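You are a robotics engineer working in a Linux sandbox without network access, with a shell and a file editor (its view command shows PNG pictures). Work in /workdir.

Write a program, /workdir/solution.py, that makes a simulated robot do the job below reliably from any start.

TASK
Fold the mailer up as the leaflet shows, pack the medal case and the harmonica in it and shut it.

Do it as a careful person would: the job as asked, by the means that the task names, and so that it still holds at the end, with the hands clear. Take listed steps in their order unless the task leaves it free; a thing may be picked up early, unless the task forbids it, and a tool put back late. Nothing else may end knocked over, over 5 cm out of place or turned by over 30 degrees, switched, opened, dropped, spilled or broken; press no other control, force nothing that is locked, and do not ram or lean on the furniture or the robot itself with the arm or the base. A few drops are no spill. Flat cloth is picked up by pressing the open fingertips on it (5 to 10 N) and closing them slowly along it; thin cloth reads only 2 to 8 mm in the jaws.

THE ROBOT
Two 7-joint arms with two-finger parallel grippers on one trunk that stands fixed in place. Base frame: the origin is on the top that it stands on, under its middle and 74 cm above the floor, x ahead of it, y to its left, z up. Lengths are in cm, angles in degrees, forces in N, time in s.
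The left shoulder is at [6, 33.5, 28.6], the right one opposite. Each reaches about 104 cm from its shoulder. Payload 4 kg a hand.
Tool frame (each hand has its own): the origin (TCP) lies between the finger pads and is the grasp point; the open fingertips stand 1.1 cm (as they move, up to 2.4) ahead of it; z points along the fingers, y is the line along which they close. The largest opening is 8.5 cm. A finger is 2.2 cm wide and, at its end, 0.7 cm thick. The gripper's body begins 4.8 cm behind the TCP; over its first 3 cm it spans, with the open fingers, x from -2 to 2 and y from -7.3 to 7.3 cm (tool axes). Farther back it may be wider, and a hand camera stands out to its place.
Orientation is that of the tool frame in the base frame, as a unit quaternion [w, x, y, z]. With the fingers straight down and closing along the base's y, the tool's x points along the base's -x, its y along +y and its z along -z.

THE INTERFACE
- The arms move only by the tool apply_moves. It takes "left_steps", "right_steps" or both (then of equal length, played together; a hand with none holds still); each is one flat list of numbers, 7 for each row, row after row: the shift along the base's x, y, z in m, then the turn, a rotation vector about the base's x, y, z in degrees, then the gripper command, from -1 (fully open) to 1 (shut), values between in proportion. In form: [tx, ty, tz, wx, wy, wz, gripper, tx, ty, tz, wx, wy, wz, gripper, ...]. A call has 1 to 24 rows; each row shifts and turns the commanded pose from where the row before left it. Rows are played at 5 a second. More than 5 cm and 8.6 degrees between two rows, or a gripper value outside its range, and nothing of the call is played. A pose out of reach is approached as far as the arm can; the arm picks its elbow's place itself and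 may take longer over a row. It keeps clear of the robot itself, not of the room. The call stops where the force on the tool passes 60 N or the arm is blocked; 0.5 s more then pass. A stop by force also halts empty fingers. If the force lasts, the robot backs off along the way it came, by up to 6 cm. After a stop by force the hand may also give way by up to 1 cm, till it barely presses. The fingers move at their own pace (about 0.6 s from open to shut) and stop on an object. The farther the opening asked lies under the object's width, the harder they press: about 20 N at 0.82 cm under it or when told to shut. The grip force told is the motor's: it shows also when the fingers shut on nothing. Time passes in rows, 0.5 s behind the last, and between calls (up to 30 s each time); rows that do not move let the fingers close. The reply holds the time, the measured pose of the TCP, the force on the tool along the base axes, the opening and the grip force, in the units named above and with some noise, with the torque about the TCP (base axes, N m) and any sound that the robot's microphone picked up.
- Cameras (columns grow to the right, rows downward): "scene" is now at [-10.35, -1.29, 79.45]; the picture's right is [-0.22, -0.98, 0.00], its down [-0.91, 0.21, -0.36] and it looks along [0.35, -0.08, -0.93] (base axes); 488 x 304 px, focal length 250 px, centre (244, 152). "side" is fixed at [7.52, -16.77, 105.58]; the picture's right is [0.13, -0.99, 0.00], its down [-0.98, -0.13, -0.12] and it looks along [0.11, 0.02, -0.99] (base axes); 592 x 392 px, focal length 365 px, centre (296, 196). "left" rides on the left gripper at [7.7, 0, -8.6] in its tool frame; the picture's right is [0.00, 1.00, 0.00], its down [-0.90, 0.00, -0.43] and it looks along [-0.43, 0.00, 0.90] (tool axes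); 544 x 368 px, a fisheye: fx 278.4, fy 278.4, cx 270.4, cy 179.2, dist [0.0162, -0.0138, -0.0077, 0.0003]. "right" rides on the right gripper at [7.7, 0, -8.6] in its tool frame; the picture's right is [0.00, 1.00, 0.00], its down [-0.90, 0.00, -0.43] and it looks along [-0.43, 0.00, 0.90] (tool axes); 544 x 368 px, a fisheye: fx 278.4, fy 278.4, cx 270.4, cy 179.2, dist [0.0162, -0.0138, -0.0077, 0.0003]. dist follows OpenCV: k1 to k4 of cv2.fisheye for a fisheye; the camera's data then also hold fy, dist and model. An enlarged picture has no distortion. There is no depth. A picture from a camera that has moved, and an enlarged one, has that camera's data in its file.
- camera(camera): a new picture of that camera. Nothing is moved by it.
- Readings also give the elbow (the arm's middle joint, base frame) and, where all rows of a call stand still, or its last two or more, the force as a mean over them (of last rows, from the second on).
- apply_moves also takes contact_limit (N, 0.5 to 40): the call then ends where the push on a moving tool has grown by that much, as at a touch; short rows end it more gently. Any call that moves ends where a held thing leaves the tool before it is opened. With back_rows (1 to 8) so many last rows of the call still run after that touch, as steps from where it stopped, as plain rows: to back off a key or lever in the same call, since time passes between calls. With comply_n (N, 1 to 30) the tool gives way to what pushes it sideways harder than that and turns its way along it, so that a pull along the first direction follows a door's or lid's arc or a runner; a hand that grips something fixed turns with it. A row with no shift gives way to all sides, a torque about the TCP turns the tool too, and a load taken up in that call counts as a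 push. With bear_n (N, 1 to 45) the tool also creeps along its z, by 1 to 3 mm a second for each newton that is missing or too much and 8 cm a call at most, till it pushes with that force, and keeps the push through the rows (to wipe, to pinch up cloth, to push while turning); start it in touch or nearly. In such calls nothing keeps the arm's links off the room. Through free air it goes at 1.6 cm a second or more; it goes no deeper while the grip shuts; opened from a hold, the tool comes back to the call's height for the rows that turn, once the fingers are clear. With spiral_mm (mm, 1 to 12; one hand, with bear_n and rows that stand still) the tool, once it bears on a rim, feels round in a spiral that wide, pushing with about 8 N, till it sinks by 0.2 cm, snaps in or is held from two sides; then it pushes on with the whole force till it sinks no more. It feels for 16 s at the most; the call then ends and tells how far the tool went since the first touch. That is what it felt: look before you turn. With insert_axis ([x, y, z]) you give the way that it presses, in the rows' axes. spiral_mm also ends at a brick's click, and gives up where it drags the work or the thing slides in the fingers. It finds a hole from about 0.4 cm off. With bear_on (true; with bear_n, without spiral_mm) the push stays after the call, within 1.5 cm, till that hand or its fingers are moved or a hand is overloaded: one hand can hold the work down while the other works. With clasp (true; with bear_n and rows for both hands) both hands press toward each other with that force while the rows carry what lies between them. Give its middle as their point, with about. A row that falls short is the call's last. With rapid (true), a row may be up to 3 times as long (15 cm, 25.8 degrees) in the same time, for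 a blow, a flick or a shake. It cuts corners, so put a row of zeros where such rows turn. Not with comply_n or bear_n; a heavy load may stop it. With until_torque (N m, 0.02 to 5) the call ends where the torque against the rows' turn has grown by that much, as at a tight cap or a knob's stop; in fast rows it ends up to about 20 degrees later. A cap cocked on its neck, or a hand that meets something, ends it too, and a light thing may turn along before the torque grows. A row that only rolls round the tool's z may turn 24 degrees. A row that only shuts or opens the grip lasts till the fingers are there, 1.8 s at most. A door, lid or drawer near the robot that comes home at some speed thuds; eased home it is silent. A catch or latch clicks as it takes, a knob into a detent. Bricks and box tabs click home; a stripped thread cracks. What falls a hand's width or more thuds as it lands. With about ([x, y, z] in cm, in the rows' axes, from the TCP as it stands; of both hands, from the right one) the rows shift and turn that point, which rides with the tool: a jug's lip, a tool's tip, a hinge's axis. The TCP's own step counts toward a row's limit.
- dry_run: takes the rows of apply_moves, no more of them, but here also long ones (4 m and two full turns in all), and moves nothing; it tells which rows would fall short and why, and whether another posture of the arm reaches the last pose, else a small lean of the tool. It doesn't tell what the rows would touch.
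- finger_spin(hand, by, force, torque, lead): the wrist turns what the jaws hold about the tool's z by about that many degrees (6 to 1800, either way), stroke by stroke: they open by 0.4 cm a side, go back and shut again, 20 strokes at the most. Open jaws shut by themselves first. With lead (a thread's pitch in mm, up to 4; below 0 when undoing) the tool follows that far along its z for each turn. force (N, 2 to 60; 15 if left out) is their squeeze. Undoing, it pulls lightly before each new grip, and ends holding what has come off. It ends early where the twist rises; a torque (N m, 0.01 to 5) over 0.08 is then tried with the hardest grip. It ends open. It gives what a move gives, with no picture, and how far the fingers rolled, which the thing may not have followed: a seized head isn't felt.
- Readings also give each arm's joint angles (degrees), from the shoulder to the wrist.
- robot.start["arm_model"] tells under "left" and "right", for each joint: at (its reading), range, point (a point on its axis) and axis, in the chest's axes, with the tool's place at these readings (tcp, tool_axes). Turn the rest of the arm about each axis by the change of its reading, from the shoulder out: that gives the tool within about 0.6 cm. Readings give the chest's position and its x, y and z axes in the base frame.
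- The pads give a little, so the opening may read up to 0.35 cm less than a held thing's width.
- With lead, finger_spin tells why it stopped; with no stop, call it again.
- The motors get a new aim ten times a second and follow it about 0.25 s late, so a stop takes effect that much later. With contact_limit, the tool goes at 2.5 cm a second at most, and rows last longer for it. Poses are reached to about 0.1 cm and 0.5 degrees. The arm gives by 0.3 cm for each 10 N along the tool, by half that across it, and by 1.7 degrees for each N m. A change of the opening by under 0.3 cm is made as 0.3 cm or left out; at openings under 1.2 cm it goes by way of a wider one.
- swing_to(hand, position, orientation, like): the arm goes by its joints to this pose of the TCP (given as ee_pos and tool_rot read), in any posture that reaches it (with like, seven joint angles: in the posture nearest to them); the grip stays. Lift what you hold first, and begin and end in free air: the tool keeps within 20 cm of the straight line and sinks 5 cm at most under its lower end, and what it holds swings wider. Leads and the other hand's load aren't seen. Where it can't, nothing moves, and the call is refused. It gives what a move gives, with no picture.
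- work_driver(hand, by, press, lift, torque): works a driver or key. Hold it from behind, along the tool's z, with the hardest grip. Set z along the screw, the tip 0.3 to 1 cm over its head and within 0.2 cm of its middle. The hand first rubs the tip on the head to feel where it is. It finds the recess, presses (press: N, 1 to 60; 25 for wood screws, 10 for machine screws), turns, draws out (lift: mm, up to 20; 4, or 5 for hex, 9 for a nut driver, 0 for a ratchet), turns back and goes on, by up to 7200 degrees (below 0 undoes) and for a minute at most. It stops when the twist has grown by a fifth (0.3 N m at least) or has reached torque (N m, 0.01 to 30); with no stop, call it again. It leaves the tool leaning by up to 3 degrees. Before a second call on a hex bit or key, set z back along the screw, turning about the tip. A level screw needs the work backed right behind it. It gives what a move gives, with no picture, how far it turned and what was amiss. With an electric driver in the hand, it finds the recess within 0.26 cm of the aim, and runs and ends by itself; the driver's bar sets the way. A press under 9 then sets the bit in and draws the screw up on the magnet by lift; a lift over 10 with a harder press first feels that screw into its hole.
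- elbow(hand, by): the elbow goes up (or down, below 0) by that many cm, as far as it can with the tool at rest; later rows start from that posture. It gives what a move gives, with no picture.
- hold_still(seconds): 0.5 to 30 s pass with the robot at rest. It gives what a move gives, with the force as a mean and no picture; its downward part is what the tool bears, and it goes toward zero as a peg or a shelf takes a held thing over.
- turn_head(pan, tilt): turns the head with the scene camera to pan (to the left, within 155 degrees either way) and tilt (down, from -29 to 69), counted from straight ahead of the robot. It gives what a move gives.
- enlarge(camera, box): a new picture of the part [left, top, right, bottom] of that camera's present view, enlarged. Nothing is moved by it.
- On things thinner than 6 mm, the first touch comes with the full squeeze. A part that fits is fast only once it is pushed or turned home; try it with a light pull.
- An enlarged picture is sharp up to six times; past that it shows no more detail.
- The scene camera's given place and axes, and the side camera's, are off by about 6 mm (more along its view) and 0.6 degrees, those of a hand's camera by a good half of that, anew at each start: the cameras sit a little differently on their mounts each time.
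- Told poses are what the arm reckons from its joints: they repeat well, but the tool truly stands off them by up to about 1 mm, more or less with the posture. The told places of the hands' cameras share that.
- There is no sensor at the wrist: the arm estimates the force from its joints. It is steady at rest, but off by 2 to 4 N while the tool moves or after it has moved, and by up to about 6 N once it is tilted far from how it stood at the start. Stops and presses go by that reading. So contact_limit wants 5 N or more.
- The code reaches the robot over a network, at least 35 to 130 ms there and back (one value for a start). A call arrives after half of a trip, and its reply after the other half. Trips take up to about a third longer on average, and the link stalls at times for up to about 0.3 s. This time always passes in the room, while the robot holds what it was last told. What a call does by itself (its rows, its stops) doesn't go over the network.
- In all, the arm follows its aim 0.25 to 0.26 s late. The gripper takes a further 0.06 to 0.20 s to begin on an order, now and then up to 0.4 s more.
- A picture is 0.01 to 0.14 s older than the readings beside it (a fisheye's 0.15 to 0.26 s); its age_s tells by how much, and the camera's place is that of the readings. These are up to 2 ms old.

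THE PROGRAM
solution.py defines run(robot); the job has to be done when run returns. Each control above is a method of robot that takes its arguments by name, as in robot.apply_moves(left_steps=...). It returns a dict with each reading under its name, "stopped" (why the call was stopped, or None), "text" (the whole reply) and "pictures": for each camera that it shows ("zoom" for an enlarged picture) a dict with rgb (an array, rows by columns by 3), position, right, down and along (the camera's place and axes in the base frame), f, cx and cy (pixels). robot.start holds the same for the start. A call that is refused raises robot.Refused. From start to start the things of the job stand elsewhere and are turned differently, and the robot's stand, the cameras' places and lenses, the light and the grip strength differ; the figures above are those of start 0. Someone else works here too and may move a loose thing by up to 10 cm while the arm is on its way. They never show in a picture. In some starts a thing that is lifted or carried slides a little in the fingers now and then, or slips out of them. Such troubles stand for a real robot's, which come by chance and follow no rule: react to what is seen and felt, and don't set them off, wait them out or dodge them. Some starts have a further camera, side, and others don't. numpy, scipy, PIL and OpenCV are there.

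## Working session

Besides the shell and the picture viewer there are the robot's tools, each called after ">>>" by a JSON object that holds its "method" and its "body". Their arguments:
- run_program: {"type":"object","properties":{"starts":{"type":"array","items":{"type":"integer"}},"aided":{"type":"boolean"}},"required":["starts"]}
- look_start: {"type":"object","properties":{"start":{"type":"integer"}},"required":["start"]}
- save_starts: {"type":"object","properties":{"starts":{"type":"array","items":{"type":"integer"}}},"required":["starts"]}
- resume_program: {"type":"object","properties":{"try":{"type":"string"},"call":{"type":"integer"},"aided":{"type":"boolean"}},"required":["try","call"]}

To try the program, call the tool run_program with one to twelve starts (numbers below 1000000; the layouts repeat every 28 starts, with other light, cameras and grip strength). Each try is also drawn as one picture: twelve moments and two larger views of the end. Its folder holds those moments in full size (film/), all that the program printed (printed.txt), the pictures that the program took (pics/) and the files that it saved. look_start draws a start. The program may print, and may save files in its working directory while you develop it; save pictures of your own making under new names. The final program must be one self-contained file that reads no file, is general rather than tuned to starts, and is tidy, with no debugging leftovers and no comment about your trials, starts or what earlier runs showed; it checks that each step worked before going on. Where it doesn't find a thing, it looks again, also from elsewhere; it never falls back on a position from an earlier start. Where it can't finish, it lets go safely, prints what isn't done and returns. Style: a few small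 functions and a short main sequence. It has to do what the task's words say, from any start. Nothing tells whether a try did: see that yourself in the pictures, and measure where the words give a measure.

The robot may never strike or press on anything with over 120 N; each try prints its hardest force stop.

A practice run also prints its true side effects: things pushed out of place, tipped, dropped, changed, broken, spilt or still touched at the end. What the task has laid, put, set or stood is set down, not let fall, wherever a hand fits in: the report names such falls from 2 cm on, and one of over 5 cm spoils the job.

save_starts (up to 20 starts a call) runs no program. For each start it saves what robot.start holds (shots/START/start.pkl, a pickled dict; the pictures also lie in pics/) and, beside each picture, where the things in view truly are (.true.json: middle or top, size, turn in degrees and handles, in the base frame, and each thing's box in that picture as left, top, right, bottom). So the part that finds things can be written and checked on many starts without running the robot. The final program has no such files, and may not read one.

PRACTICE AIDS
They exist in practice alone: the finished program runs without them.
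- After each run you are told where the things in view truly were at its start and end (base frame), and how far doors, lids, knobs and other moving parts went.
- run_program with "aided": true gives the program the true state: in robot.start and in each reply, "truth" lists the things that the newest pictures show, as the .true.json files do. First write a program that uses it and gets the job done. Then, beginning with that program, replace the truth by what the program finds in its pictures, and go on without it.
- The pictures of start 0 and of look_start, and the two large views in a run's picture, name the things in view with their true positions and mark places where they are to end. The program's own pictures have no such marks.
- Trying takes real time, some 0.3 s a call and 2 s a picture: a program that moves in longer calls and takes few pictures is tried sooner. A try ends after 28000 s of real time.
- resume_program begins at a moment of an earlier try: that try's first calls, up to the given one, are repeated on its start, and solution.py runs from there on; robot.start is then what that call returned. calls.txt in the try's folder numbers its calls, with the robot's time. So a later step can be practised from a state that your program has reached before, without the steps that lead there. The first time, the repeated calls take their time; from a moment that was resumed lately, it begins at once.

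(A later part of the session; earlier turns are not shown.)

```bash
cd /workdir && cat dev/steps.py
```

```text
def blend(a, b, count=12):
    return [Frame(a.x + k * (b.x - a.x), a.y + k * (b.y - a.y), a.yaw + k * wrap(b.yaw - a.yaw), a.side) for k in np.linspace(0, 1, count)]


def by_finger(pose, other_toward):
    """The pose that puts one finger's tip, not the middle, at the place; the other finger lies toward that point."""
    tip, rot, gap = pose
    return tip + np.sign(rot[:, 1] @ (other_toward - tip)) * gap / 2 * rot[:, 1], rot, gap


def drag(arms, hand, spot, shift):
    """Press the open fingertips on the card and slide it over the table; it follows only in part."""
    pose = Frame(*spot[:2], 0).of(hand).pose(0, 0, CARD, -90, gap=OPEN)
    arms.hold(hand, pose, 12, 22)
    tip, rot, gap = arms.pose(hand)
    arms.go(hand, (tip + np.append(shift, 0), rot, gap), step=1.2, bear_n=22)
    arms.lift(hand)
    arms.rest(hand)


def hold_flap(arms, hand, box, v=19.5, gap=7.0, force=38):
    pose = box.of(hand).pose(0, v, CARD, 90, gap=gap)
    if not easy(hand, *pose[:2]):
        pose = unfolded(hand, pose, box.yaw - 90 * SIDE[hand])
    arms.hold(hand, pose, 9, force)


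def behind_lid(box, deg, r, lag=0.0, v=0.0):
    out, up = polar(r, deg)
    return box.pose(HALF_U + out + 1.1, v, up - lag, 0)


def prise_lid(arms, box):
    """Stand the flat lid and back wall half up, so that the blank can go forward."""
    hold_flap(arms, "left", box, 21, 7, 38)
    arms.reach("right", behind_lid(box, 0, LONG + 1, v=4), 12)
    way = [behind_lid(box, a, LONG - np.interp(a, (20, 45), (1.3, 0.4)), np.interp(a, (20, 45), (0, 1.8)), 4) for a in (0, 0, 0, 0, 0.3, 0.6, 1, 1.5, *range(2, 105, 2))]
    arms.go("right", *way[:14], step=0.6, go_on=True)
    arms.snap('lid10')
    arms.go("right", *way[14:28], step=0.6, go_on=True)
    arms.snap('lid40')
    arms.go("right", *way[28:], step=1.6, go_on=True)
    arms.snap('lid104')
    arms.wait(8)
    arms.go("right", *way[:34:-2], raised(way[34], 8), step=3.5, go_on=True)
    arms.rest("right", 24)
    arms.lift("left")
    arms.rest("left", 16)


def own_side(box):
    """The box's frame with v toward the right of the table."""
    return Frame(box.x, box.y, box.yaw, -1 if abs(box.yaw) < 90 else 1)


def handle_pose(f, gap=0.0):
    return f.pose(-HALF_U, 5.5, 2.9, -90, gap=gap)


def at_front_wall(f, deg, r, lag=0.0, lean=-6.0, gap=4.0):
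    """The outer pad's tip on the front wall, which stands at deg, so far from its crease."""
    out, up = polar(r, deg)
    return by_finger(f.pose(-HALF_U - out, 5.5, up - lag, -90, lean, gap=gap), f.at(20, 0))


def lift_front_wall(arms, f):
    """Drag the flat front wall's edge up with one pad, catch it with the pad's face, and end pinching it upright."""
    arms.reach("right", at_front_wall(f, 0, WALL + 0.8), 10)
    arms.go("right", *[at_front_wall(f, a, WALL - 1.1) for a in (0, 0, 0, 0, 1, 2, 4, 6, *range(9, 40, 3))], step=0.6, go_on=True)
    arms.snap('fw39')
    arms.go("right", *[at_front_wall(f, a, WALL + 0.8, lag) for a, lag in ((39, 0), (28, 0), (17, 1.4))], step=1, go_on=True)
    arms.snap('fw17')
    push = [at_front_wall(f, a, WALL - np.interp(a, (20, 60), (0.4, 0)), np.interp(a, (50, 88), (1.3, 3.37)), np.interp(a, (30, 70), (-6, 0)),
                          np.interp(a, (50, 88), (4, 2))) for a in (17, 20, *range(23, 89, 5))]
    arms.go("right", *push, handle_pose(f, 0.3), *[handle_pose(f)] * 3, step=0.6, go_on=True)
    arms.snap('pinched')


def carry(arms, hand, grip, *stations):
    frames = [f for a, b in zip(stations, stations[1:]) for f in blend(a, b)]
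    return arms.insist(hand, *map(grip, frames), step=1.5, turn=5, go_on=False)


def let_go_of_front_wall(arms, f):
    way = [at_front_wall(f, a, r, lean=0, gap=gap) for a, r, gap in ((86, 2.9, 1.5), (60, 3.3, 5), (24, 7, 5))]
    arms.insist("right", *way, step=1.5, go_on=False)
    arms.rest("right")


def crease_front_wall(arms, box):
    """Fold the front wall far past upright, so that it stays up when it springs back."""
    f = box.beyond(0, -4)
    way = [at_front_wall(f, a, r, lean=0) for a, r in ((18, 7.2), (28, 4.6), (60, 4.2), (86, 5.1), (105, 5.2), (125, 5.2), (141, 5), (150, 5))]
    arms.reach("left", way[0], 10)
    arms.go("left", *way[1:], step=0.7, go_on=True)
    arms.wait(11)
    arms.snap('fw over')
    arms.go("left", *way[:2:-1], *[at_front_wall(f, 55, 5, lag, 0) for lag in (0, -6)], step=1.2, go_on=True)
    arms.snap('fw')


def crease_back_wall(arms, box, start):
    """Take the lid over by its edge, and press the back wall far past upright from behind."""
    up = [behind_lid(box, a, LONG - 0.4, 1.8) for a in np.arange(start, 121, 4)]
    over = [behind_lid(box, *p) for p in ((122, 16), (122, 7.5), (135, 6.6), (146.5, 6))]
    arms.reach("left", behind_lid(box, start, LONG + 1.3, 1.8), 12 if start == 0 else 26)
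    arms.go("left", *up, *over, step=1.6, go_on=True)
    arms.wait(11)
    arms.snap('bw over')
    arms.go("left", *over[::-1], *[behind_lid(box, a, LONG - 0.4, 1.8) for a in range(120, 69, -10)], behind_lid(box, 70, 29), step=2, go_on=True)
    arms.snap('bw')


def by_the_front(box, pose):
    """Two poses on the way down to this one that keep the hand off the upright lid."""
    above = raised(pose, 9 - pose[0][2])
    return (above[0] + box.at(-3, 0) - box.at(0, 0), *pose[1:]), above


def enter(arms, hand, box, pose):
    front, above = by_the_front(box, pose)
    return arms.reach(hand, front, OVER_LID) and arms.go(hand, above, pose, step=2.5, go_on=True)


def leave(arms, hand, box):
    arms.insist(hand, *by_the_front(box, arms.pose(hand))[::-1], step=2.5, go_on=False)
    arms.rest(hand, OVER_LID)


def hold_floor(arms, box):
    enter(arms, "left", box, box.pose(-2.3, 9.3, CARD + 0.5, 180, 5, gap=OPEN))
    arms.press("left", 38)


EAR_WAY = [(-3.3, 16), (-3.3, 13.1), (-1.25, 13.1), (1, 12.9), (2.5, 11.5), (3.4, 9.6), (4, 7.7), (3.3, 6.0), (2.3, 5.4)]


def ear_pose(hand, box, end, inward, v, z=2.9):
    """A shut finger by the front (end -1) or back (end 1) ear; at the back the hand leans out, under the lid's wing."""
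    f = box.of(hand)
    if end > 0:
        return unfolded(hand, f.pose(5.8 - inward, v, z, 180, 0, 58), box.yaw, int(np.interp(inward, (-2, 2), (-16, 0))))
    return unfolded(hand, f.pose(inward - 5.8, v + 0.6, z, 180), box.yaw, -3)


def fold_ear(arms, hand, box, end):
    """Fold the ear far in; then stroke its top edge inward, which sets its wall upright again."""
    way = [ear_pose(hand, box, end, *p) for p in EAR_WAY]
    arms.reach(hand, way[0], 13)
    arms.go(hand, *way[1:], step=1, go_on=True)
    arms.snap('ear155')
    arms.wait(8)
    arms.go(hand, *way[:4:-1], *[ear_pose(hand, box, end, *p) for p in ((3.4, 12), (3.4, 12, 8.5), (2.1, 8, 8.5))], step=1.5, go_on=True)
    low = 5.85 + 0.1 * end
    arms.go(hand, *[ear_pose(hand, box, end, d, 8, z) for d, z in [(2.1, low + 0.55)] * 2 + [(3.9, low)] * 2], step=0.5, go_on=True)
    arms.go(hand, ear_pose(hand, box, end, 3.9, 8, 8.5), ear_pose(hand, box, end, 2.2, 16, 8.5), go_on=True)
    arms.snap('ear')


def edge_pose(crease, length, deg, lag=0.0):
    """The outer pad at the edge of a flap that stands at deg; the crease's frame points out along the flat flap."""
    out, up = polar(length, deg)
    return by_finger(crease.pose(out, 0, up - lag, 90, 6, gap=4), crease.at(-20, 0))


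def prise_inner_wall(arms, hand, box):
    """Drag the flat flap's edge up with the pad, let it spring back, and bend it farther with the pad's face."""
    crease = box.of(hand).beyond(0.6, 16.03, 90)
    arms.reach(hand, edge_pose(crease, WALL + 0.8, 0), 10)
    arms.go(hand, *[edge_pose(crease, WALL - 1.1, a) for a in (0, 0, 0, 0, 1, 2, 4, 6, *range(9, 52, 3))], step=0.6, go_on=True)
    arms.snap('p1')
    arms.go(hand, *[edge_pose(crease, WALL + 0.8, *p) for p in ((51, 0), (28, 0), (8, 0.8))], step=1, go_on=True)
    arms.go(hand, *[edge_pose(crease, WALL - 0.5, a, np.interp(a, (40, 65), (0.65, 1.6))) for a in (8, 8, 10, *range(15, 71, 5))], step=0.6, go_on=True)
    arms.snap('p3')
    arms.go(hand, *[edge_pose(crease, WALL + 0.8, a, 1.6) for a in (70, 50, 25)], step=1.5, go_on=True)
    arms.snap('p4')


def straddle(hand, box, inner, inner_z, outer, outer_z):
    """The two pads' tips at these distances from the box's middle and these heights."""
    lean, gap = azimuth((outer - inner, inner_z - outer_z)), np.hypot(outer - inner, inner_z - outer_z)
    return unfolded(hand, box.of(hand).pose(-0.3, (inner + outer) / 2, (inner_z + outer_z) / 2, 180, 0, lean, gap), box.yaw, -9)


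SCOOP_WAY = [(23.5, 0.7, 10), (22.4, 0.7, 10), (21.4, 1.6, 14), (20.3, 3.1, 18), (17.6, 5.7, 12)]
RAISE_WAY = [(13.9, 7.9, 14.5, 7.9), (10.3, 8.7, 13, 8.7), (7.3, 8.3, 11.5, 8.3), (6, 8.2, 8.7, 7.6)]
CRUSH_WAY = [(6, 7.8, 8.7, 7.1), (5.9, 7.2, 8.45, 6.6), *[(5.7, 6.7, 8.15, 6.25)] * 3]
STRADDLE_WAY = [(5.8, 6.75, 8.35, 7.15), (5.8, 6.7, 13, 7.3), (5.8, 6.7, 13, 5.4), (5.6, 6.6, 9.6, 5.9), (7.9, 6.7, 9.6, 6.3), (7.9, 5.1, 9.6, 5.1)]
WIPE_WAY = [(7.4, 3.5, 9.6, 3.5), (6.9, 0.9, 9.7, 0.9), (8.1, 0.9, 9.6, 0.9), *[(8.62, 0.9, 9.38, 0.9)] * 2, (8.62, 0.5, 9.38, 0.5), *[(7.3, 0.8, 10.7, 0.8)] * 2, (7.3, 8, 10.7, 8)]


def roll_side(arms, hand, box):
    """Scoop the side up, crush its top creases, and wipe the inner wall down inside."""
    scoop = [unfolded(hand, box.of(hand).pose(-0.3, v, z, 180, 0, lean), box.yaw, -9) for v, z, lean in SCOOP_WAY]
    arms.reach(hand, scoop[0], 5)
    arms.go(hand, *scoop[1:], *[straddle(hand, box, *p) for p in RAISE_WAY], step=1, go_on=True)
    arms.snap('up')
    for part in CRUSH_WAY, STRADDLE_WAY:
        arms.insist(hand, *[straddle(hand, box, *p) for p in part], step=0.5)
        arms.snap('part')
    for p in WIPE_WAY:
        arms.insist(hand, straddle(hand, box, *p), step=0.5)
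        arms.snap(str(p))


def seat_tabs(arms, hand, box):
    """Press on the double wall's top."""
    arms.go(hand, *[straddle(hand, box, 8.9, z, 8.9, z) for z in (8, 8, 8, 8, 6.9, 6.1, 6.1, 6.1, 8.5)], step=0.4, go_on=True)
    arms.snap('seated')


def side_grip(box, gap=0.0, z=0.9):
    return box.of("right").pose(-2.5, 9.0, z, 180, 4, gap=gap)


def hold_wall(arms, box, target):
    """The right hand takes the box by its finished wall, slides it to the target and holds it down there."""
    enter(arms, "right", box, side_grip(box, 3.4))
    arms.go("right", *[side_grip(box)] * 4, go_on=True)
    carry(arms, "right", side_grip, box, target)
    arms.press("right", 30)


def let_go_of_wall(arms, box):
    arms.lift("right", 0.6)
    arms.insist("right", *[side_grip(box, 3, 1.2)] * 3, go_on=False)
    leave(arms, "right", box)
```

```bash
cd /workdir && cat dev/items.py dev/lid.py dev/eye0.py dev/main.py
```

```text
SIZE = {"medal case": (8.8, 5.2, 1.9), "harmonica": (10.2, 2.7, 1.9)}
GRIP_HEIGHT = {"medal case": 0.3, "harmonica": 0.6}
PACKING_GRIPS = {"medal case": [(0, lean) for lean in (12, 16, 8, 20)], "harmonica": [(0, lean) for lean in range(-12, 29, 4)]}
ANY_GRIP = [(skew, lean) for skew in (0, -12, 12, -24, 24) for lean in range(-48, 37, 4)]


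def grip_pose(item, place, lean, spare=3.0, lift=0.0):
    """Across the item, with the camera toward the place's u and the hand leaning that way."""
    return place.pose(0, 0, GRIP_HEIGHT[item] + abs(polar(1.1, lean)[1]) + lift, 0, lean, gap=SIZE[item][1] + spare)


def hand_balls(pose):
    """Balls that cover the hand: their middles and radii."""
    tip, rot, gap = pose
    pairs = [(0, gap / 2 + 0.3, 2.2, 1.2), (0, gap / 2 + 1.5, 5, 1.8), (0, 5.2, 8.7, 2.1), (5, 2.5, 19, 2.4)]
    singles = [(7.5, 0, 12.4, 2.6), (-3.2, 0, 12.4, 2.6), (0, 0, 10, 3.8), (0, 0, 17, 4.3), (0, 0, 25, 4.6), (0, 0, 33, 4.6)]
    balls = np.array(singles + pairs + [(x, -y, back, r) for x, y, back, r in pairs])
    return tip + balls[:, :3] * (1, 1, -1) @ rot.T, balls[:, 3]


def clearance(hand, pose):
    """How far the arm stays from the table, the post and the arms' bases; below 0 if it cannot take the pose."""
    if not easy(hand, *pose[:2]) or stretch(hand, *pose[:2]) > 70.5 or abs(roll(hand, pose)) > 150:
        return -1
    middles, radii = hand_balls(pose)
    wrist = middles[5]
    forearm = [wrist + share * (shoulder(hand) - wrist) + 15 * UP for share in (0.15, 0.3, 0.45, 0.6)]
    middles, radii = np.vstack([middles, forearm]), np.append(radii, [5] * 4)
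    gaps = [(middles[:, 2] - radii)[radii > 2].min()]
    for x, y, radius, top in ((0, 0, 5, 14), (-4, 0, 3.5, 80), (*shoulder(hand)[:2], 4.7, 22), (*shoulder(OTHER[hand])[:2], 5.5, 80)):
        beside = np.hypot(middles[:, 0] - x, middles[:, 1] - y) - radius
        gaps.append((np.maximum(beside, middles[:, 2] - top) - radii).min())
    return min(gaps)


def best_grip(item, place, ways):
    """The hand, the place turned the way that its camera is to look, and the lean; None if no hand fits."""
    best, grip = -99, None
    for hand, turn, (skew, lean) in itertools.product(SIDE, (0, 180), ways):
        turned = place.beyond(0, 0, turn + skew)
        room = clearance(hand, grip_pose(item, turned, lean))
        merit = min(room, 3) - abs(lean) / 40 - abs(skew) / 12 - abs(place.y - 33 * SIDE[hand]) / 200
        if room > 0.7 and merit > best:
            best, grip = merit, (hand, turned, lean)
    return grip


def holds(arms, hand, item):
    return abs(arms.now[hand + "_finger_gap"] - SIZE[item][1]) < 0.7


def pick_up(arms, eye, item, ways):
    """The hand and its lean with the item lifted a little, or None if it was missed or had been moved."""
    grip = best_grip(item, eye.item(item), ways)
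    if not grip:
        raise Trouble(f"no hand can get at the {item}")
    hand, place, lean = grip
    arms.reach(hand, grip_pose(item, place, lean, lift=4), 26)
    found = eye.item(item, hand)
    place = Frame(found.x, found.y, place.yaw + wrap(2 * (found.yaw - eye.turn_before)) / 2)
    if clearance(hand, grip_pose(item, place, lean)) > 0:
        arms.go(hand, *[grip_pose(item, place, lean, lift=z) for z in (4, 2.5)], step=2)
        if arms.go(hand, grip_pose(item, place, lean), step=0.5, contact_limit=12):
            arms.go(hand, *[grip_pose(item, place, lean, -1.3)] * 4, step=0.3, go_on=True)
        arms.go(hand, arms.pose(hand, 3.5 * UP), step=1)
    if holds(arms, hand, item) and arms.gap[hand] < SIZE[item][1]:
        return hand, lean
    arms.rest(hand, 26)
    return None


def set_down(arms, hand, item, place, lean, height=0.0, spare=1.6):
    arms.go(hand, grip_pose(item, place, lean, -1.3, height + 1.2), step=1)
    arms.go(hand, grip_pose(item, place, lean, -1.3, height - 0.1), step=0.3, contact_limit=7)
    arms.go(hand, *[arms.pose(hand, gap=SIZE[item][1] + spare)] * 4)


def in_the_way(place, turned, margin=0):
    """Whether the blank will sweep over the place; it needs more room where it has to be turned round."""
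    return -35 - margin < place.y < 33 + margin or turned and place.y > 0 and np.hypot(place.x - 22, place.y) < 42 + margin


def parking_place(eye, item, hand, lean, turned):
    other = next(eye.places[name] for name in SIZE if name != item)
    spots = [Frame(x, y, yaw) for x in range(12, 29, 2) for y in range(-60, 61, 2) for yaw in range(0, 360, 30)]
    for spot in sorted(spots, key=lambda p: np.hypot(p.x - 24, p.y)):
        if in_the_way(spot, turned, 2) or np.hypot(spot.x - other.x, spot.y - other.y) < 13 or not eye.bare(spot):
            continue
        if clearance(hand, grip_pose(item, spot, lean)) > 1.5 and best_grip(item, spot, PACKING_GRIPS[item][:3]):
            return spot
    raise Trouble(f"no free place for the {item}")


def park(arms, eye, item, turned):
    held = pick_up(arms, eye, item, ANY_GRIP)
    if held:
        hand, lean = held
        spot = parking_place(eye, item, hand, lean, turned)
        if arms.reach(hand, grip_pose(item, spot, lean, -1.3, 3), 6):
            set_down(arms, hand, item, spot, lean)
        arms.rest(hand, 14)


def put_in(arms, eye, item, box):
    """The case lies on the floor and the harmonica across it, since the hand does not fit beside the case."""
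    held = pick_up(arms, eye, item, PACKING_GRIPS[item])
    if not held:
        return
    hand, lean = held
    if item == "medal case":
        lean, turn, u, height, spare = 12, 180, 0.3, CARD, 1.6
    else:
        turn, u, height, spare = -90 * SIDE[hand], -1.9, CARD + SIZE["medal case"][2], 0.9
    if enter(arms, hand, box, grip_pose(item, box.beyond(u, 0, turn), lean, -1.3, 7)):
        set_down(arms, hand, item, box.beyond(u, 0, turn), lean, height, spare)
        arms.snap('set down')
    leave(arms, hand, box)


def on_lid(deg, along, ahead=0.0):
    """u and z of a point so far up the lid, which stands at deg, and so far in front of it."""
    cos, sin = polar(1, deg)
    return HALF_U + along * cos - ahead * sin, WALL + 0.15 + along * sin + ahead * cos


def wing_pose(f, lid, v, front, rear=-2.0):
    """The hand level from the side, its camera below and its pads so far in front of the lid."""
    u, z = on_lid(lid, 7.4, (front + rear) / 2)
    (du, dz), (cos, sin) = polar(1, lid), polar(1, 6)
    inward, along = f.at(0, -1) - f.at(0, 0), f.at(du, 0, dz) - f.at(0, 0)
    camera, fingers = sin * inward - cos * along, cos * inward + sin * along
    return f.at(u, v, z), np.column_stack([camera, np.cross(fingers, camera), fingers]), front - rear


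WING_WAY = [(17, -2), (12, -2), (11.8, 0.8), (10.7, 2.9), (8.9, 3.7), (7, 3.6), (5.3, 2.5), (4.8, 1.2, -1.2)]
LEVEL_POSTURE = [-42, 76, 1, 120, -48, 85, 15]
ASIDE_POSTURE = [-75, 8, 6, 108, 0, 64, 100]


def hem_pose(f, lid, v=4.8):
    return wing_pose(f, lid, v, 0.15, 0.15)


def hem_wing(arms, hand, box, lid):
    """Fold the wing right over and pinch it flat to the lid, so that it springs back only to a little past square."""
    f = box.of(hand)
    arms.swing(hand, raised(wing_pose(f, lid, 24, -2), 4), LEVEL_POSTURE)
    arms.go(hand, *[wing_pose(f, lid, *p) for p in WING_WAY], step=1)
    arms.insist(hand, *[hem_pose(f, lid)] * 4)
    arms.snap('hem')
    arms.wait(8)


def let_go_of_wing(arms, hand, box, lid, v=4.8):
    f = box.of(hand)
    arms.insist(hand, *[wing_pose(f, lid, v, 0.9, -2.2)] * 3)
    arms.insist(hand, wing_pose(f, lid, 14, 0.9, -2.2), step=1)
    arms.go(hand, raised(wing_pose(f, lid, 24, 0.9, -2.2), 5))
    arms.swing(hand, aside(hand), ASIDE_POSTURE)
    arms.snap('wing done')


def tuck_pose(box, lid, deg, r=3.6):
    """An upright finger's edge on the tuck, which is folded by deg."""
    u, z = on_lid(lid, LID + polar(r, deg)[0], polar(r, deg)[1])
    return box.pose(u - 1.25, 3, z, 0)


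def shut_lid(arms, box, lid):
    """The left hand steers the lid by its hem, while the right one folds the tuck, guides it in and presses the lid home."""
    f = box.of("left")
    arms.insist("left", *[wing_pose(f, lid, v, 0.8, -0.5) for v in (4.8, 4.8, 4.8, 6.3, 6.3)], *[hem_pose(f, lid, 6.3)] * 4)
    arms.insist("left", *[hem_pose(f, a, 6.3) for a in np.linspace(lid, 145, 12)], step=1)
    arms.reach("right", raised(tuck_pose(box, 145, 0, 3), 3), 22)
    arms.go("right", *[tuck_pose(box, 145, a) for a in (0, 20, 40, 55, 70, 85, 95, 105, 115)], step=1, go_on=True)
    arms.snap('tuck')
    way = [(150, 115), (155, 112), (160, 100)]
    arms.move({"left": [hem_pose(f, a, 6.3) for a, _ in way], "right": [tuck_pose(box, *p, 3) for p in way]}, step=0.5, go_on=True)
    arms.snap('in')
    u, z = on_lid(160, 9, -0.15)
    arms.go("right", *[box.pose(*p, 0) for p in ((-8, 3, 9), (-8, 1, 13), (u - 1.1, 0, 13), (u - 1.1, 0, z - 0.1))], step=2, go_on=True)
    let_go_of_wing(arms, "left", box, 160, 6.3)
    arms.go("right", box.pose(-3.8, 0, 6.2, 0), step=0.4)
    arms.wait(6)
    arms.go("right", box.pose(-3.8, 0, 12, 0), step=1)
    arms.rest("right")


class Eye:
    """aided stand-in"""
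    def __init__(s,arms):
        s.a=arms; s.places={}; s.room=None
    def survey(s):
        a=s.a; a.call('turn_head',pan=0,tilt=69)
        for c in ('scene','left','right'): a.keep('survey',camera=c)
        for n in SIZE: s.places[n]=s.frame(n)
        b=a.box(); s.forward=abs(b.yaw)>90
        s.room=(21 if b.x<10 else 31) if s.forward else (37 if b.x<5 else 42)
        return s.box(b)
    def frame(s,n):
        t=s.a.T[n]; return Frame(*t['centre'][:2],t['yaw'])
    def bare(s,p):
        return p.x<s.room-6 and (p.y<0)==s.forward and abs(p.y)<56
    def box(s,guess,tag='box'):
        s.a.keep(tag,camera='scene',box=[124,50,364,230]); s.a.snap(tag); return s.a.box()
    def item(s,n,hand=None):
        s.turn_before=s.places[n].yaw
        for c in ([hand] if hand else ('scene','left','right')): s.a.keep('item '+n,camera=c)
        s.places[n]=s.frame(n); return s.places[n]
    def angle(s,n):
        return s.a.st[n]


def clear_arms(arms):
    for hand in SIDE:
        arms.swing(hand, raised(aside(hand), 6), ASIDE_POSTURE)
        arms.go(hand, aside(hand))


def clear_table(arms, eye, turned):
    for item in SIZE:
        for _ in range(4):
            place = eye.item(item)
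            if not in_the_way(place, turned) and best_grip(item, place, PACKING_GRIPS[item]):
                break
            park(arms, eye, item, turned)
            arms.snap('parked')


def drag_to(arms, eye, box, x, y, lid_up=False):
    for _ in range(6):
        shift = vec(x - box.x, y - box.y)
        if abs(shift[0]) < 1.5 and abs(shift[1]) < 2.5:
            break
        spot = box.at(0.3, -3) if lid_up else vec(max(box.x, 13), box.y)
        drag(arms, "right" if box.y > 0 else "left", spot, shift * min(1 if lid_up else 1.25, 18 / np.linalg.norm(shift)))
        box = eye.box(box, 'dragged')
    return box


def raise_walls(arms, eye, box, work):
    turned = abs(box.yaw) > 90
    if turned:
        box = drag_to(arms, eye, box, min(20, eye.room - 4), 0)
    else:
        box = drag_to(arms, eye, box, eye.room - 34, -10)
        prise_lid(arms, box)
        box = drag_to(arms, eye, eye.box(box, 'lid up'), 25, 0, True)
    f = own_side(box)
    arms.hold("left", f.pose(2 if turned else 1, -4.1, CARD, 0, gap=OPEN), 12, 38)
    f = own_side(eye.box(box, 'held'))
    lift_front_wall(arms, f)
    arms.lift("left")
    arms.rest("left")
    work = Frame(work.x, work.y, work.yaw, f.side)
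    carry(arms, "right", handle_pose, f, *[Frame(max(work.x + 0.5, 20), 5.65, 90, f.side)][:turned], work)
    let_go_of_front_wall(arms, work)
    box = eye.box(work, 'carried')
    hold_flap(arms, "right", box)
    crease_front_wall(arms, eye.box(box, 'held'))
    arms.rest("left")
    box = eye.box(box, 'front')
    crease_back_wall(arms, box, 0 if turned else eye.angle('BW') + 0.7 * eye.angle('D') - 7)
    arms.rest("left", 27)
    arms.lift("right")
    arms.rest("right")
    return eye.box(box, 'walls')


def build_side(arms, eye, hand, box):
    for end in (1, -1):
        box = eye.box(box, 'before ear')
        fold_ear(arms, hand, box, end)
        arms.rest(hand)
    box = eye.box(box, 'ears')
    prise_inner_wall(arms, hand, box)
    arms.rest(hand)
    box = eye.box(box, 'prised')
    arms.heard = ""
    roll_side(arms, hand, box)
    seat_tabs(arms, hand, box)
    log('CLICK' if 'click' in arms.heard else 'NO CLICK')
    if 'click' not in arms.heard: return 1/0
    arms.rest(hand)
    return eye.box(box, 'side')


def close_box(arms, eye, box, middle):
    hold_wall(arms, box, middle)
    box = eye.box(box, 'held')
    lid = eye.angle('BW') + eye.angle('D')
    hem_wing(arms, "left", box, lid)
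    let_go_of_wall(arms, box)
    hem_wing(arms, "right", box, lid)
    let_go_of_wing(arms, "right", box, lid)
    shut_lid(arms, box, lid)
    eye.box(box, 'shut')


def run(robot):
    arms = Dev(robot); arms.quiet=True
    eye = Eye(arms)
    clear_arms(arms)
    box = eye.survey()
    x = min(21.5, eye.room - 3)
    clear_table(arms, eye, abs(box.yaw) > 90)
    box = raise_walls(arms, eye, eye.box(box), Frame(x, 3, 15))
    hold_floor(arms, box)
    box = build_side(arms, eye, "right", box)
    leave(arms, "left", box)
    hold_wall(arms, eye.box(box), Frame(x, -3, -15))
    box = build_side(arms, eye, "left", Frame(x, -3, -15))
    arms.lift("right", 0.6)
    carry(arms, "right", side_grip, box, Frame(x, 0, 0))
    let_go_of_wall(arms, Frame(x, 0, 0))
    for item in SIZE:
        box = eye.box(box)
        put_in(arms, eye, item, box)
    close_box(arms, eye, eye.box(box, 'packed'), Frame(x, 0, 0))
```

```bash
cd /workdir && cat dev/h.py dev/mk dev/lg dev/x.py dev/xp.py dev/model.py dev/cam.py; cat dev/chk | head -80
```

```text
import pickle,sys,traceback
PATHS=open('paths.pkl','wb')
def short(n): return ''.join(w[0] if w not in ('lid','left') else {'lid':'D','left':'L'}[w] for w in n.split()[1:]).upper()
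LOG=open('log.txt','w'); REC=open('rec.pkl','wb')
def log(*a):
    print(*[np.round(x,1) if isinstance(x,(np.ndarray,float)) else x for x in a],file=LOG); LOG.flush()
class Dev(Arms):
    quiet=False; strict=True; last=[]
    def __init__(s,robot):
        super().__init__(robot); s.T={}; s.n=0; s.rec=[]; s.take(robot.start)
    def take(s,r):
        s.seen={t['name']:t for t in r.get('truth') or []} or getattr(s,'seen',{})
        s.T.update(s.seen)
    def call(s,name,**k):
        s.n+=1; r=super().call(name,**k); s.take(r)
        if name in('apply_moves','swing_to','hold_still'):
            extra=[l for l in r['text'].split('\n') if l.strip() and not l.startswith(('t:','left_','right_','chest','head pan','stops so far')) and 'joints allow' not in l]
            hs=[h for h in SIDE if h+'_steps' in k or k.get('hand')==h]
            s.last=hs or s.last
            if (extra or not s.quiet or any(abs(s.swivel(h))>85 for h in hs)) and not(len(extra)==1 and 'held thing' in extra[0]): log(f"#{s.n} t={r['t']:.0f}",*[f"{h[0]}{np.round(s.pose(h,gap=r[h+'_finger_gap'])[0],1).tolist()} F{[round(x) for x in r[h+'_wrist_force']]} g{r[h+'_finger_gap']:.1f} j{','.join(str(round(x)) for x in r[h+'_joint angles'])} sw{s.swivel(h):.0f} e{','.join(str(round(x)) for x in r[h+'_elbow'])}" for h in hs],*[e.replace('out of reach, approached as far as the arm can','OOR').replace('the force on the tool changed by as much as was asked; the commanded pose now lies on the row','touch')[:120] for e in extra])
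        return r
    def move(s,paths,**k):
        for h,ps in paths.items():
            m=min(stretch(h,p[0],p[1]) for p in ps)
            if m<25: log('  ! stretch',h,m)
        pickle.dump((s.n,paths,{h:s.pose(h) for h in SIDE},getattr(s,'st',{}),k,[f.name for f in traceback.extract_stack()[-7:-1]]),PATHS); PATHS.flush()
        ok=super().move(paths,**k)
        if not ok and s.strict and 'held thing' not in str(s.now['stopped']) and 'contact_limit' not in k: s.snap('ABORT'); raise SystemExit
        return ok
    def keep(s,tag,**k):
        r=s.call('enlarge' if 'box' in k else 'camera',**k)
        s.rec.append(dict(n=s.n,tag=tag,T=dict(s.T),seen=list(s.seen),pics=r.get('pictures'),now={k:v for k,v in s.now.items() if k not in('pictures','truth')}))
        pickle.dump(s.rec[-1],REC); REC.flush(); return r
    def snap(s,tag='',cam='scene'):
        if not(s.rec and s.rec[-1]['n']==s.n): s.keep('snap '+tag,camera=cam)
        m=s.T.get('mailer'); st={short(n):round(t['now']) for n,t in sorted(s.T.items()) if 'now' in t and n.startswith('mailer')}
        st['box']=m and (*m['centre'][:2],wrap(m['yaw']+90),m['tilt'])
        for n in('medal case','harmonica'):
            if n in s.T: st[n[:4]]=(*s.T[n]['centre'],s.T[n]['yaw'],s.T[n]['tilt'])
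        old=getattr(s,'st',{}); s.st=st
        log(f"#{s.n} t{s.now['t']:.0f}",tag,' '.join(f'{k}={v}'.replace(' ','') for k,v in st.items() if old.get(k,0)!=v),*[f"{h[0]}F{[round(x) for x in s.now[h+'_wrist_force']]}g{s.now[h+'_finger_gap']:.1f}".replace(' ','') for h in s.last if max(map(abs,s.now[h+'_wrist_force']))>3 or s.now[h+'_gripper_force']>5 and s.now[h+'_finger_gap']>.1])
    def swivel(s,h):
        p,R=s.tcp(h); e=p-30.95*R[:,2]-shoulder(h); e/=np.linalg.norm(e); up=UP-e*e[2]; up/=np.linalg.norm(up); d=vec(*s.now[h+'_elbow'])-shoulder(h)
        return SIDE[h]*np.degrees(np.arctan2(d@np.cross(up,e),d@up))
    def box(s):
        m=s.T['mailer']; return Frame(*m['centre'][:2],wrap(m['yaw']+90))
#!/bin/sh
cd /workdir/dev; f=""; for a in "$@"; do f="$f $a.py"; done; cat core.py h.py $f > /workdir/solution.py
#!/bin/sh
d=$(ls -d /workdir/runs/* | sort -V | tail -1); cat $d/log.txt

def run(robot):
    arms=Dev(robot); arms.quiet=True; arms.snap(); LOG.truncate(0); LOG.seek(0)
    box=Frame(22.8,3.6,15).beyond(0,-DV); log('DV',DV)
    roll_side(arms,'right',box); log(arms.heard.count('click'),'clicks')
    seat_tabs(arms,'right',box); log(arms.heard.count('click'),'clicks')
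DV=0.35


def mirrored(half):
    return [*half, *[(u, -v) for u, v in half[::-1]]]


def blank():
    """Each panel's parent, crease (a point on it and the way that the panel lies from it) and outline, all laid flat."""
    panels = {
        "floor": (None, (0, 0), (1, 0), mirrored([(-5.65, 9.33), (5.65, 9.33)])),
        "front": ("floor", (-5.65, 0), (-1, 0), mirrored([(-11.92, 9), (-5.65, 9)])),
        "back": ("floor", (5.65, 0), (1, 0), mirrored([(5.65, 9), (11.93, 9)])),
        "lid": ("back", (11.93, 0), (1, 0), mirrored([(11.93, 8.3), (22.89, 8.3)])),
        "tuck": ("lid", (22.89, 0), (1, 0), mirrored([(22.89, 7.7), (26.8, 7.5), (27.95, 6.95), (28.5, 5.7)])),
    }
    ear = [(6, 9), (6, 14.1), (10.2, 14.1), (11.6, 11.7), (11.6, 9)]
    sides = {
        "front ear": ("front", 9, [(-u, v) for u, v in ear]),
        "back ear": ("back", 9, ear),
        "outer": ("floor", 9.33, [(-5.65, 9.33), (-5.65, 15.63), (5.65, 15.63), (5.65, 9.33)]),
        "top": ("outer", 15.63, [(-5.5, 15.63), (-5.5, 16.31), (5.5, 16.31), (5.5, 15.63)]),
        "inner": ("top", 16.31, [(-5.35, 16.31), (-4.95, 22.3), (4.95, 22.3), (5.35, 16.31)]),
        "wing": ("lid", 8.2, [(12, 8.2), (12.7, 10.1), (14.2, 11.8), (16.8, 13.45), (20.2, 13.45), (22.1, 8.2)]),
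    }
    for side, sign in SIDE.items():
        for name, (parent, crease, outline) in sides.items():
            parent = parent if parent in panels else f"{side} {parent}"
            panels[f"{side} {name}"] = parent, (0, sign * crease), (0, sign), [(u, sign * v) for u, v in outline]
    return panels


PANELS = blank()


def folded(box, angles):
    """The corners of every panel in the base frame, with the creases at these angles."""
    placed, corners = {None: (spin(box.yaw), box.at(0, 0, 0.15))}, {}
    for name, (parent, point, way, outline) in PANELS.items():
        turn = Rotation.from_rotvec(angles.get(name, 0) * vec(way[1], -way[0], 0), degrees=True).as_matrix()
        rot, place = placed[parent]
        placed[name] = rot @ turn, place + rot @ (vec(*point, 0) - turn @ vec(*point, 0))
        corners[name] = np.array(outline) @ placed[name][0][:, :2].T + placed[name][1]
    return corners
import numpy as np,cv2
def project(p,X):
    d=np.asarray(X,float)-p['position']; x,y,z=d@np.array(p['right']),d@np.array(p['down']),d@np.array(p['along'])
    if p.get('model')=='fisheye' or p.get('dist') is not None and len(p['dist'])==4:
        r=np.hypot(x,y)+1e-9; t=np.arctan2(r,z); k=p['dist']; td=t*(1+k[0]*t**2+k[1]*t**4+k[2]*t**6+k[3]*t**8)
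        return np.stack([p['cx']+p['f']*td*x/r,p['cy']+p.get('fy',p['f'])*td*y/r],-1)
    return np.stack([p['cx']+p['f']*x/z,p['cy']+p['f']*y/z],-1)
def rect(p,x,y,yaw,S=14,u=(-15,31),v=(-25,25),z=.3):
    V,U=np.meshgrid(np.arange(v[1],v[0],-1/S),np.arange(u[1],u[0],-1/S)); c,s=np.cos(np.radians(yaw)),np.sin(np.radians(yaw))
    q=project(p,np.dstack([x+c*U-s*V,y+s*U+c*V,0*U+z])).astype('f')
    return cv2.remap(np.ascontiguousarray(p['rgb'][:,:,::-1]),q[...,0],q[...,1],cv2.INTER_CUBIC)
#!/usr/bin/env python
import sys,glob,pickle
exec(open('/workdir/dev/geo.py').read())
def stream(p):
    f=open(p,'rb')
    while 1:
        try: yield pickle.load(f)
        except EOFError: return
AB={'FW':'front','BW':'back','D':'lid','TF':'tuck'}
for s,n in(('L','left'),('R','right')):
    for a,b in(('FE','front ear'),('BE','back ear'),('OW','outer'),('WT','top'),('IW','inner'),('DW','wing')): AB[s+a]=n+' '+b
d=sorted(glob.glob('/workdir/runs/*'+(sys.argv[1] if len(sys.argv)>1 else '')+'*'))[-1]
for n,paths,now,st,k,stack in stream(d+'/paths.pkl'):
    if not st.get('box') or not({'glide','enter','leave'}&set(stack)): continue
    C=folded(Frame(*st['box'][:3]),{AB[a]:v for a,v in st.items() if a in AB})
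    for h,ps in paths.items():
        worst={}; last=now[h]
        for p in ps:
            m=int(np.linalg.norm(p[0]-last[0])/3)+1
            for i in range(m):
                for t in near(between(last,p,(i+1)/m),C,1.2,skip=('floor','left outer','right outer','left top','right top','left inner','right inner') if p[0][2]<1.2 else ()):
                    a,b=t.rsplit(' ',1); worst[a]=min(worst.get(a,9),float(b))
            last=p
        if worst: print(n+1,h[0],'>'.join(x for x in stack if x not in('run','go','move','insist','<module>'))[-44:],worst)
```

```bash
cd /workdir && python - <<'E'
import re
s=open('dev/steps.py').read()
s=s.replace("(7.3, 8.3, 11.5, 8.3), (6, 8.2, 8.7, 7.6)]","(7.3, 8.3, 11.5, 8.3), (5.8, 8.2, 8.45, 7.6)]")
s=s.replace("CRUSH_WAY = [(6, 7.8, 8.7, 7.1), (5.9, 7.2, 8.45, 6.6), *[(5.7, 6.7, 8.15, 6.25)] * 3]","CRUSH_WAY = [(5.7, 7.8, 8.45, 7.1), (5.6, 7.2, 8.2, 6.6), (5.4, 6.7, 7.9, 6.25), *[(5.2, 6.7, 7.7, 6.25)] * 3]")
open('dev/steps.py','w').write(s)
E
echo "DV=0.35" > dev/xp.py; dev/mk items steps xp x
```

```text
(no output)
```

>>> {"method": "resume_program", "body": {"try": "075_start19", "call": 172, "aided": true}}

```text
start 19: the program ran to its end; ended at 380 s after 32 calls; force stops 0; side effects: kb box is still touched; kb box left side is still touched; picture: runs/078_start19/film.png
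truly, at the start (base frame, cm): mailer middle [20.2, -0.4, 0.2], turned 63.0 degrees; medal case middle [16.4, -39.7, 1.0], turned -122.0 degrees; mailer inside top [19.9, -0.2, 0.3], turned 63.0 degrees; harmonica middle [28.0, 41.8, 1.0], turned 156.0 degrees; mailer right front ear middle [33.2, 5.8, 0.2], turned to -0.0 degrees (shut 90.0, open 0.0); mailer right inner wall middle [29.1, 16.8, 0.2], turned to 0.0 degrees (shut 90.0, open 0.0); mailer right wall top middle [27.5, 13.8, 0.2], turned to 0.0 degrees (shut 90.0, open 0.0); mailer right outer wall middle [25.9, 10.7, 0.2], turned to -0.0 degrees (shut 90.0, open 0.0); mailer front wall middle [28.0, -4.4, 0.2], turned to 0.0 degrees (shut 90.0, open 0.0); mailer right back ear middle [17.8, 13.8, 0.2], turned to 0.0 degrees (shut 90.0, open 0.0); fan vane middle [-1.5, -78.7, 3.0], turned -90.0 degrees; fan vane middle [-1.5, -66.3, 3.0], turned 90.0 degrees; mailer back wall middle [12.4, 3.6, 0.2], turned to -0.0 degrees (shut 90.0, open 0.0); mailer right lid wing middle [9.5, 16.9, 0.2], turned to 0.0 degrees (shut 90.0, open 0.0)
truly, at the end (base frame, cm): mailer middle [22.8, 3.6, 0.2], turned -75.0 degrees; medal case middle [23.8, -38.3, 1.0], turned 60.0 degrees; mailer inside top [23.2, 3.7, 0.3], turned -75.0 degrees; harmonica middle [28.0, 41.8, 1.0], turned 156.0 degrees; mailer left outer wall middle [19.5, 15.6, 0.1], turned to -0.1 degrees (shut 90.0, open 0.0); mailer right wall top middle [25.2, -5.1, 6.5], turned to 80.8 degrees (shut 90.0, open 0.0); mailer left front ear middle [13.9, 13.0, 3.2], turned to -9.2 degrees (shut 90.0, open 0.0); mailer right lid wing middle [30.6, -5.2, 11.9], turned to 0.0 degrees (shut 90.0, open 0.0); mailer left wall top middle [18.6, 19.0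, 0.1], turned to 0.8 degrees (shut 90.0, open 0.0); mailer right inner wall middle [25.1, -4.8, 3.5], turned to 98.4 degrees (shut 90.0, open 0.0); mailer right outer wall middle [25.3, -5.5, 3.3], turned to 89.6 degrees (shut 90.0, open 0.0); mailer right front ear middle [22.0, -6.0, 3.3], turned to 89.5 degrees (shut 90.0, open 0.0); mailer right back ear middle [28.3, -4.3, 3.3], turned to 89.5 degrees (shut 90.0, open 0.0); mailer left back ear middle [25.7, 16.2, 3.2], turned to -9.5 degrees (shut 90.0, open 0.0); mailer left inner wall middle [17.7, 22.3, 0.2], turned to -0.0 degrees (shut 90.0, open 0.0); mailer front wall middle [17.2, 2.0, 3.3], turned to 88.0 degrees (shut 90.0, open 0.0)
truly, parts that move: mailer right front ear turns from 90 (shut) to 0 (open) degrees: -0 at the start, -0 to 95 on the way, 89.5 at the end; mailer right inner wall turns from 90 (shut) to 0 (open) degrees: 0 at the start, 0 to 107.6 on the way, 98.4 at the end; mailer right wall top turns from 90 (shut) to 0 (open) degrees: 0 at the start, 0 to 90.8 on the way, 80.8 at the end; mailer right outer wall turns from 90 (shut) to 0 (open) degrees: -0 at the start, -0 to 90.5 on the way, 89.6 at the end; mailer front wall turns from 90 (shut) to 0 (open) degrees: 0 at the start, 0 to 88 on the way, 88 at the end; mailer right back ear turns from 90 (shut) to 0 (open) degrees: 0 at the start, 0 to 95.1 on the way, 89.5 at the end; mailer back wall turns from 90 (shut) to 0 (open) degrees: -0 at the start, -0 to 87.2 on the way, 87.2 at the end; mailer right lid wing turns from 90 (shut) to 0 (open) degrees: 0 at the start, 0 to 0 on the way, 0 at the end
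```

```bash
cd /workdir && dev/lg; echo "DV=-0.4" > dev/xp.py; dev/mk items steps xp x
```

```text
DV 0.4
#7 t353 up RIW=62 ROW=90 RWT=10 rF[2,-2,3]g2.7
#9 t355 part RBE=95 RFE=95 RIW=42 RWT=77 rF[2,-3,10]g2.6
#11 t361 part RBE=89 RFE=89 RIW=72 ROW=88 RWT=79 rF[-1,5,7]g1.6
#13 t362 (7.4, 3.5, 9.6, 3.5) RIW=73 ROW=89 RWT=91 rF[-1,5,3]g2.3
#15 t364 (6.9, 0.9, 9.7, 0.9) RIW=77 RWT=88 rF[0,7,9]g2.7
#18 t367 (8.1, 0.9, 9.6, 0.9) RIW=101 RWT=72 rF[-4,9,6]g1.6
#20 t368 (8.62, 0.9, 9.38, 0.9) RBE=90 RFE=90 RIW=108 ROW=90 RWT=73 rF[-3,6,6]g0.9
#22 t369 (8.62, 0.9, 9.38, 0.9)  rF[-2,6,6]g0.9
#24 t370 (8.62, 0.5, 9.38, 0.5) RIW=107 rF[-4,4,20]g0.9
#26 t371 (7.3, 0.8, 10.7, 0.8) RIW=105 RWT=74
#28 t372 (7.3, 0.8, 10.7, 0.8) 
#30 t376 (7.3, 8, 10.7, 8) 
0 clicks
#31 t=380 r[24.9, -5.4, 8.6] F[2, 0, 1] g0.0 j36,22,-33,129,39,32,95 sw14 e19,-24,68 heard: click, click
#32 t380 seated FW=88 RIW=98 RWT=81
2 clicks
```

>>> {"method": "resume_program", "body": {"try": "075_start19", "call": 172, "aided": true}}

```text
start 19: the program ran to its end; ended at 384 s after 33 calls; force stops 0; side effects: kb box is still touched; kb box left side is still touched; picture: runs/079_start19/film.png
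truly, at the start (base frame, cm): mailer middle [20.2, -0.4, 0.2], turned 63.0 degrees; medal case middle [16.4, -39.7, 1.0], turned -122.0 degrees; mailer inside top [19.9, -0.2, 0.3], turned 63.0 degrees; harmonica middle [28.0, 41.8, 1.0], turned 156.0 degrees; mailer right front ear middle [33.2, 5.8, 0.2], turned to -0.0 degrees (shut 90.0, open 0.0); mailer right inner wall middle [29.1, 16.8, 0.2], turned to 0.0 degrees (shut 90.0, open 0.0); mailer right wall top middle [27.5, 13.8, 0.2], turned to 0.0 degrees (shut 90.0, open 0.0); mailer right outer wall middle [25.9, 10.7, 0.2], turned to -0.0 degrees (shut 90.0, open 0.0); mailer front wall middle [28.0, -4.4, 0.2], turned to 0.0 degrees (shut 90.0, open 0.0); mailer right back ear middle [17.8, 13.8, 0.2], turned to 0.0 degrees (shut 90.0, open 0.0); fan vane middle [-1.5, -78.7, 3.0], turned -90.0 degrees; fan vane middle [-1.5, -66.3, 3.0], turned 90.0 degrees; mailer back wall middle [12.4, 3.6, 0.2], turned to -0.0 degrees (shut 90.0, open 0.0); mailer right lid wing middle [9.5, 16.9, 0.2], turned to 0.0 degrees (shut 90.0, open 0.0)
truly, at the end (base frame, cm): mailer middle [22.8, 3.6, 0.2], turned -75.0 degrees; medal case middle [23.8, -38.3, 1.0], turned 60.0 degrees; mailer inside top [23.2, 3.7, 0.3], turned -75.0 degrees; harmonica middle [28.0, 41.8, 1.0], turned 156.0 degrees; mailer left outer wall middle [19.5, 15.7, 0.1], turned to -0.1 degrees (shut 90.0, open 0.0); mailer right wall top middle [25.1, -5.1, 6.5], turned to 80.6 degrees (shut 90.0, open 0.0); mailer left front ear middle [13.8, 13.1, 3.2], turned to -9.2 degrees (shut 90.0, open 0.0); mailer right lid wing middle [30.6, -5.2, 11.9], turned to 0.0 degrees (shut 90.0, open 0.0); mailer left wall top middle [18.6, 19.0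, 0.1], turned to 0.8 degrees (shut 90.0, open 0.0); mailer right inner wall middle [25.0, -4.7, 3.5], turned to 98.7 degrees (shut 90.0, open 0.0); mailer right outer wall middle [25.2, -5.4, 3.3], turned to 89.6 degrees (shut 90.0, open 0.0); mailer right front ear middle [22.0, -5.9, 3.3], turned to 89.5 degrees (shut 90.0, open 0.0); mailer right back ear middle [28.3, -4.2, 3.3], turned to 89.5 degrees (shut 90.0, open 0.0); mailer left back ear middle [25.7, 16.3, 3.2], turned to -9.5 degrees (shut 90.0, open 0.0); mailer left inner wall middle [17.7, 22.3, 0.2], turned to -0.0 degrees (shut 90.0, open 0.0); mailer front wall middle [17.2, 2.1, 3.3], turned to 88.0 degrees (shut 90.0, open 0.0)
truly, parts that move: mailer right front ear turns from 90 (shut) to 0 (open) degrees: -0 at the start, -0 to 96.6 on the way, 89.5 at the end; mailer right inner wall turns from 90 (shut) to 0 (open) degrees: 0 at the start, 0 to 110.2 on the way, 98.7 at the end; mailer right wall top turns from 90 (shut) to 0 (open) degrees: 0 at the start, 0 to 98 on the way, 80.6 at the end; mailer right outer wall turns from 90 (shut) to 0 (open) degrees: -0 at the start, -0 to 90.6 on the way, 89.6 at the end; mailer front wall turns from 90 (shut) to 0 (open) degrees: 0 at the start, 0 to 88 on the way, 88 at the end; mailer right back ear turns from 90 (shut) to 0 (open) degrees: 0 at the start, 0 to 96.6 on the way, 89.5 at the end; mailer back wall turns from 90 (shut) to 0 (open) degrees: -0 at the start, -0 to 87.2 on the way, 86.7 at the end; mailer right lid wing turns from 90 (shut) to 0 (open) degrees: 0 at the start, 0 to 0 on the way, 0 at the end
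```

```bash
cd /workdir && dev/lg
```

```text
DV -0.4
#7 t353 up RIW=62 ROW=90 RWT=13 rF[2,-2,4]g2.7
#9 t355 part RIW=54 RWT=63 rF[1,-1,6]g2.5
#13 t367 part RBE=95 RFE=95 RIW=49 RWT=93 rF[1,-2,9]g1.7
#15 t368 (7.4, 3.5, 9.6, 3.5) RBE=93 RFE=93 RIW=57 RWT=98 rF[2,-3,7]g2.2
#17 t370 (6.9, 0.9, 9.7, 0.9) RBE=91 RFE=91 RIW=62 rF[1,2,3]g2.9
#19 t371 (8.1, 0.9, 9.6, 0.9) RIW=95 RWT=76 rF[0,-2,6]g1.8
#21 t372 (8.62, 0.9, 9.38, 0.9) FW=86 RBE=90 RFE=90 RIW=110 RWT=70 rF[1,-5,7]g1.0
#23 t373 (8.62, 0.9, 9.38, 0.9)  rF[1,-5,7]g1.0
#24 t=374 r[24.7, -5.1, 1.1] F[0, -6, 16] g1.0 j52,33,-15,134,60,17,73 sw9 e20,-16,64 heard: click, click
#25 t374 (8.62, 0.5, 9.38, 0.5) RIW=100 RWT=80 rF[0,-6,16]g1.0
#27 t375 (7.3, 0.8, 10.7, 0.8) FW=88 RIW=99
#29 t376 (7.3, 0.8, 10.7, 0.8) 
#31 t380 (7.3, 8, 10.7, 8) 
2 clicks
#33 t384 seated RWT=81
2 clicks
```

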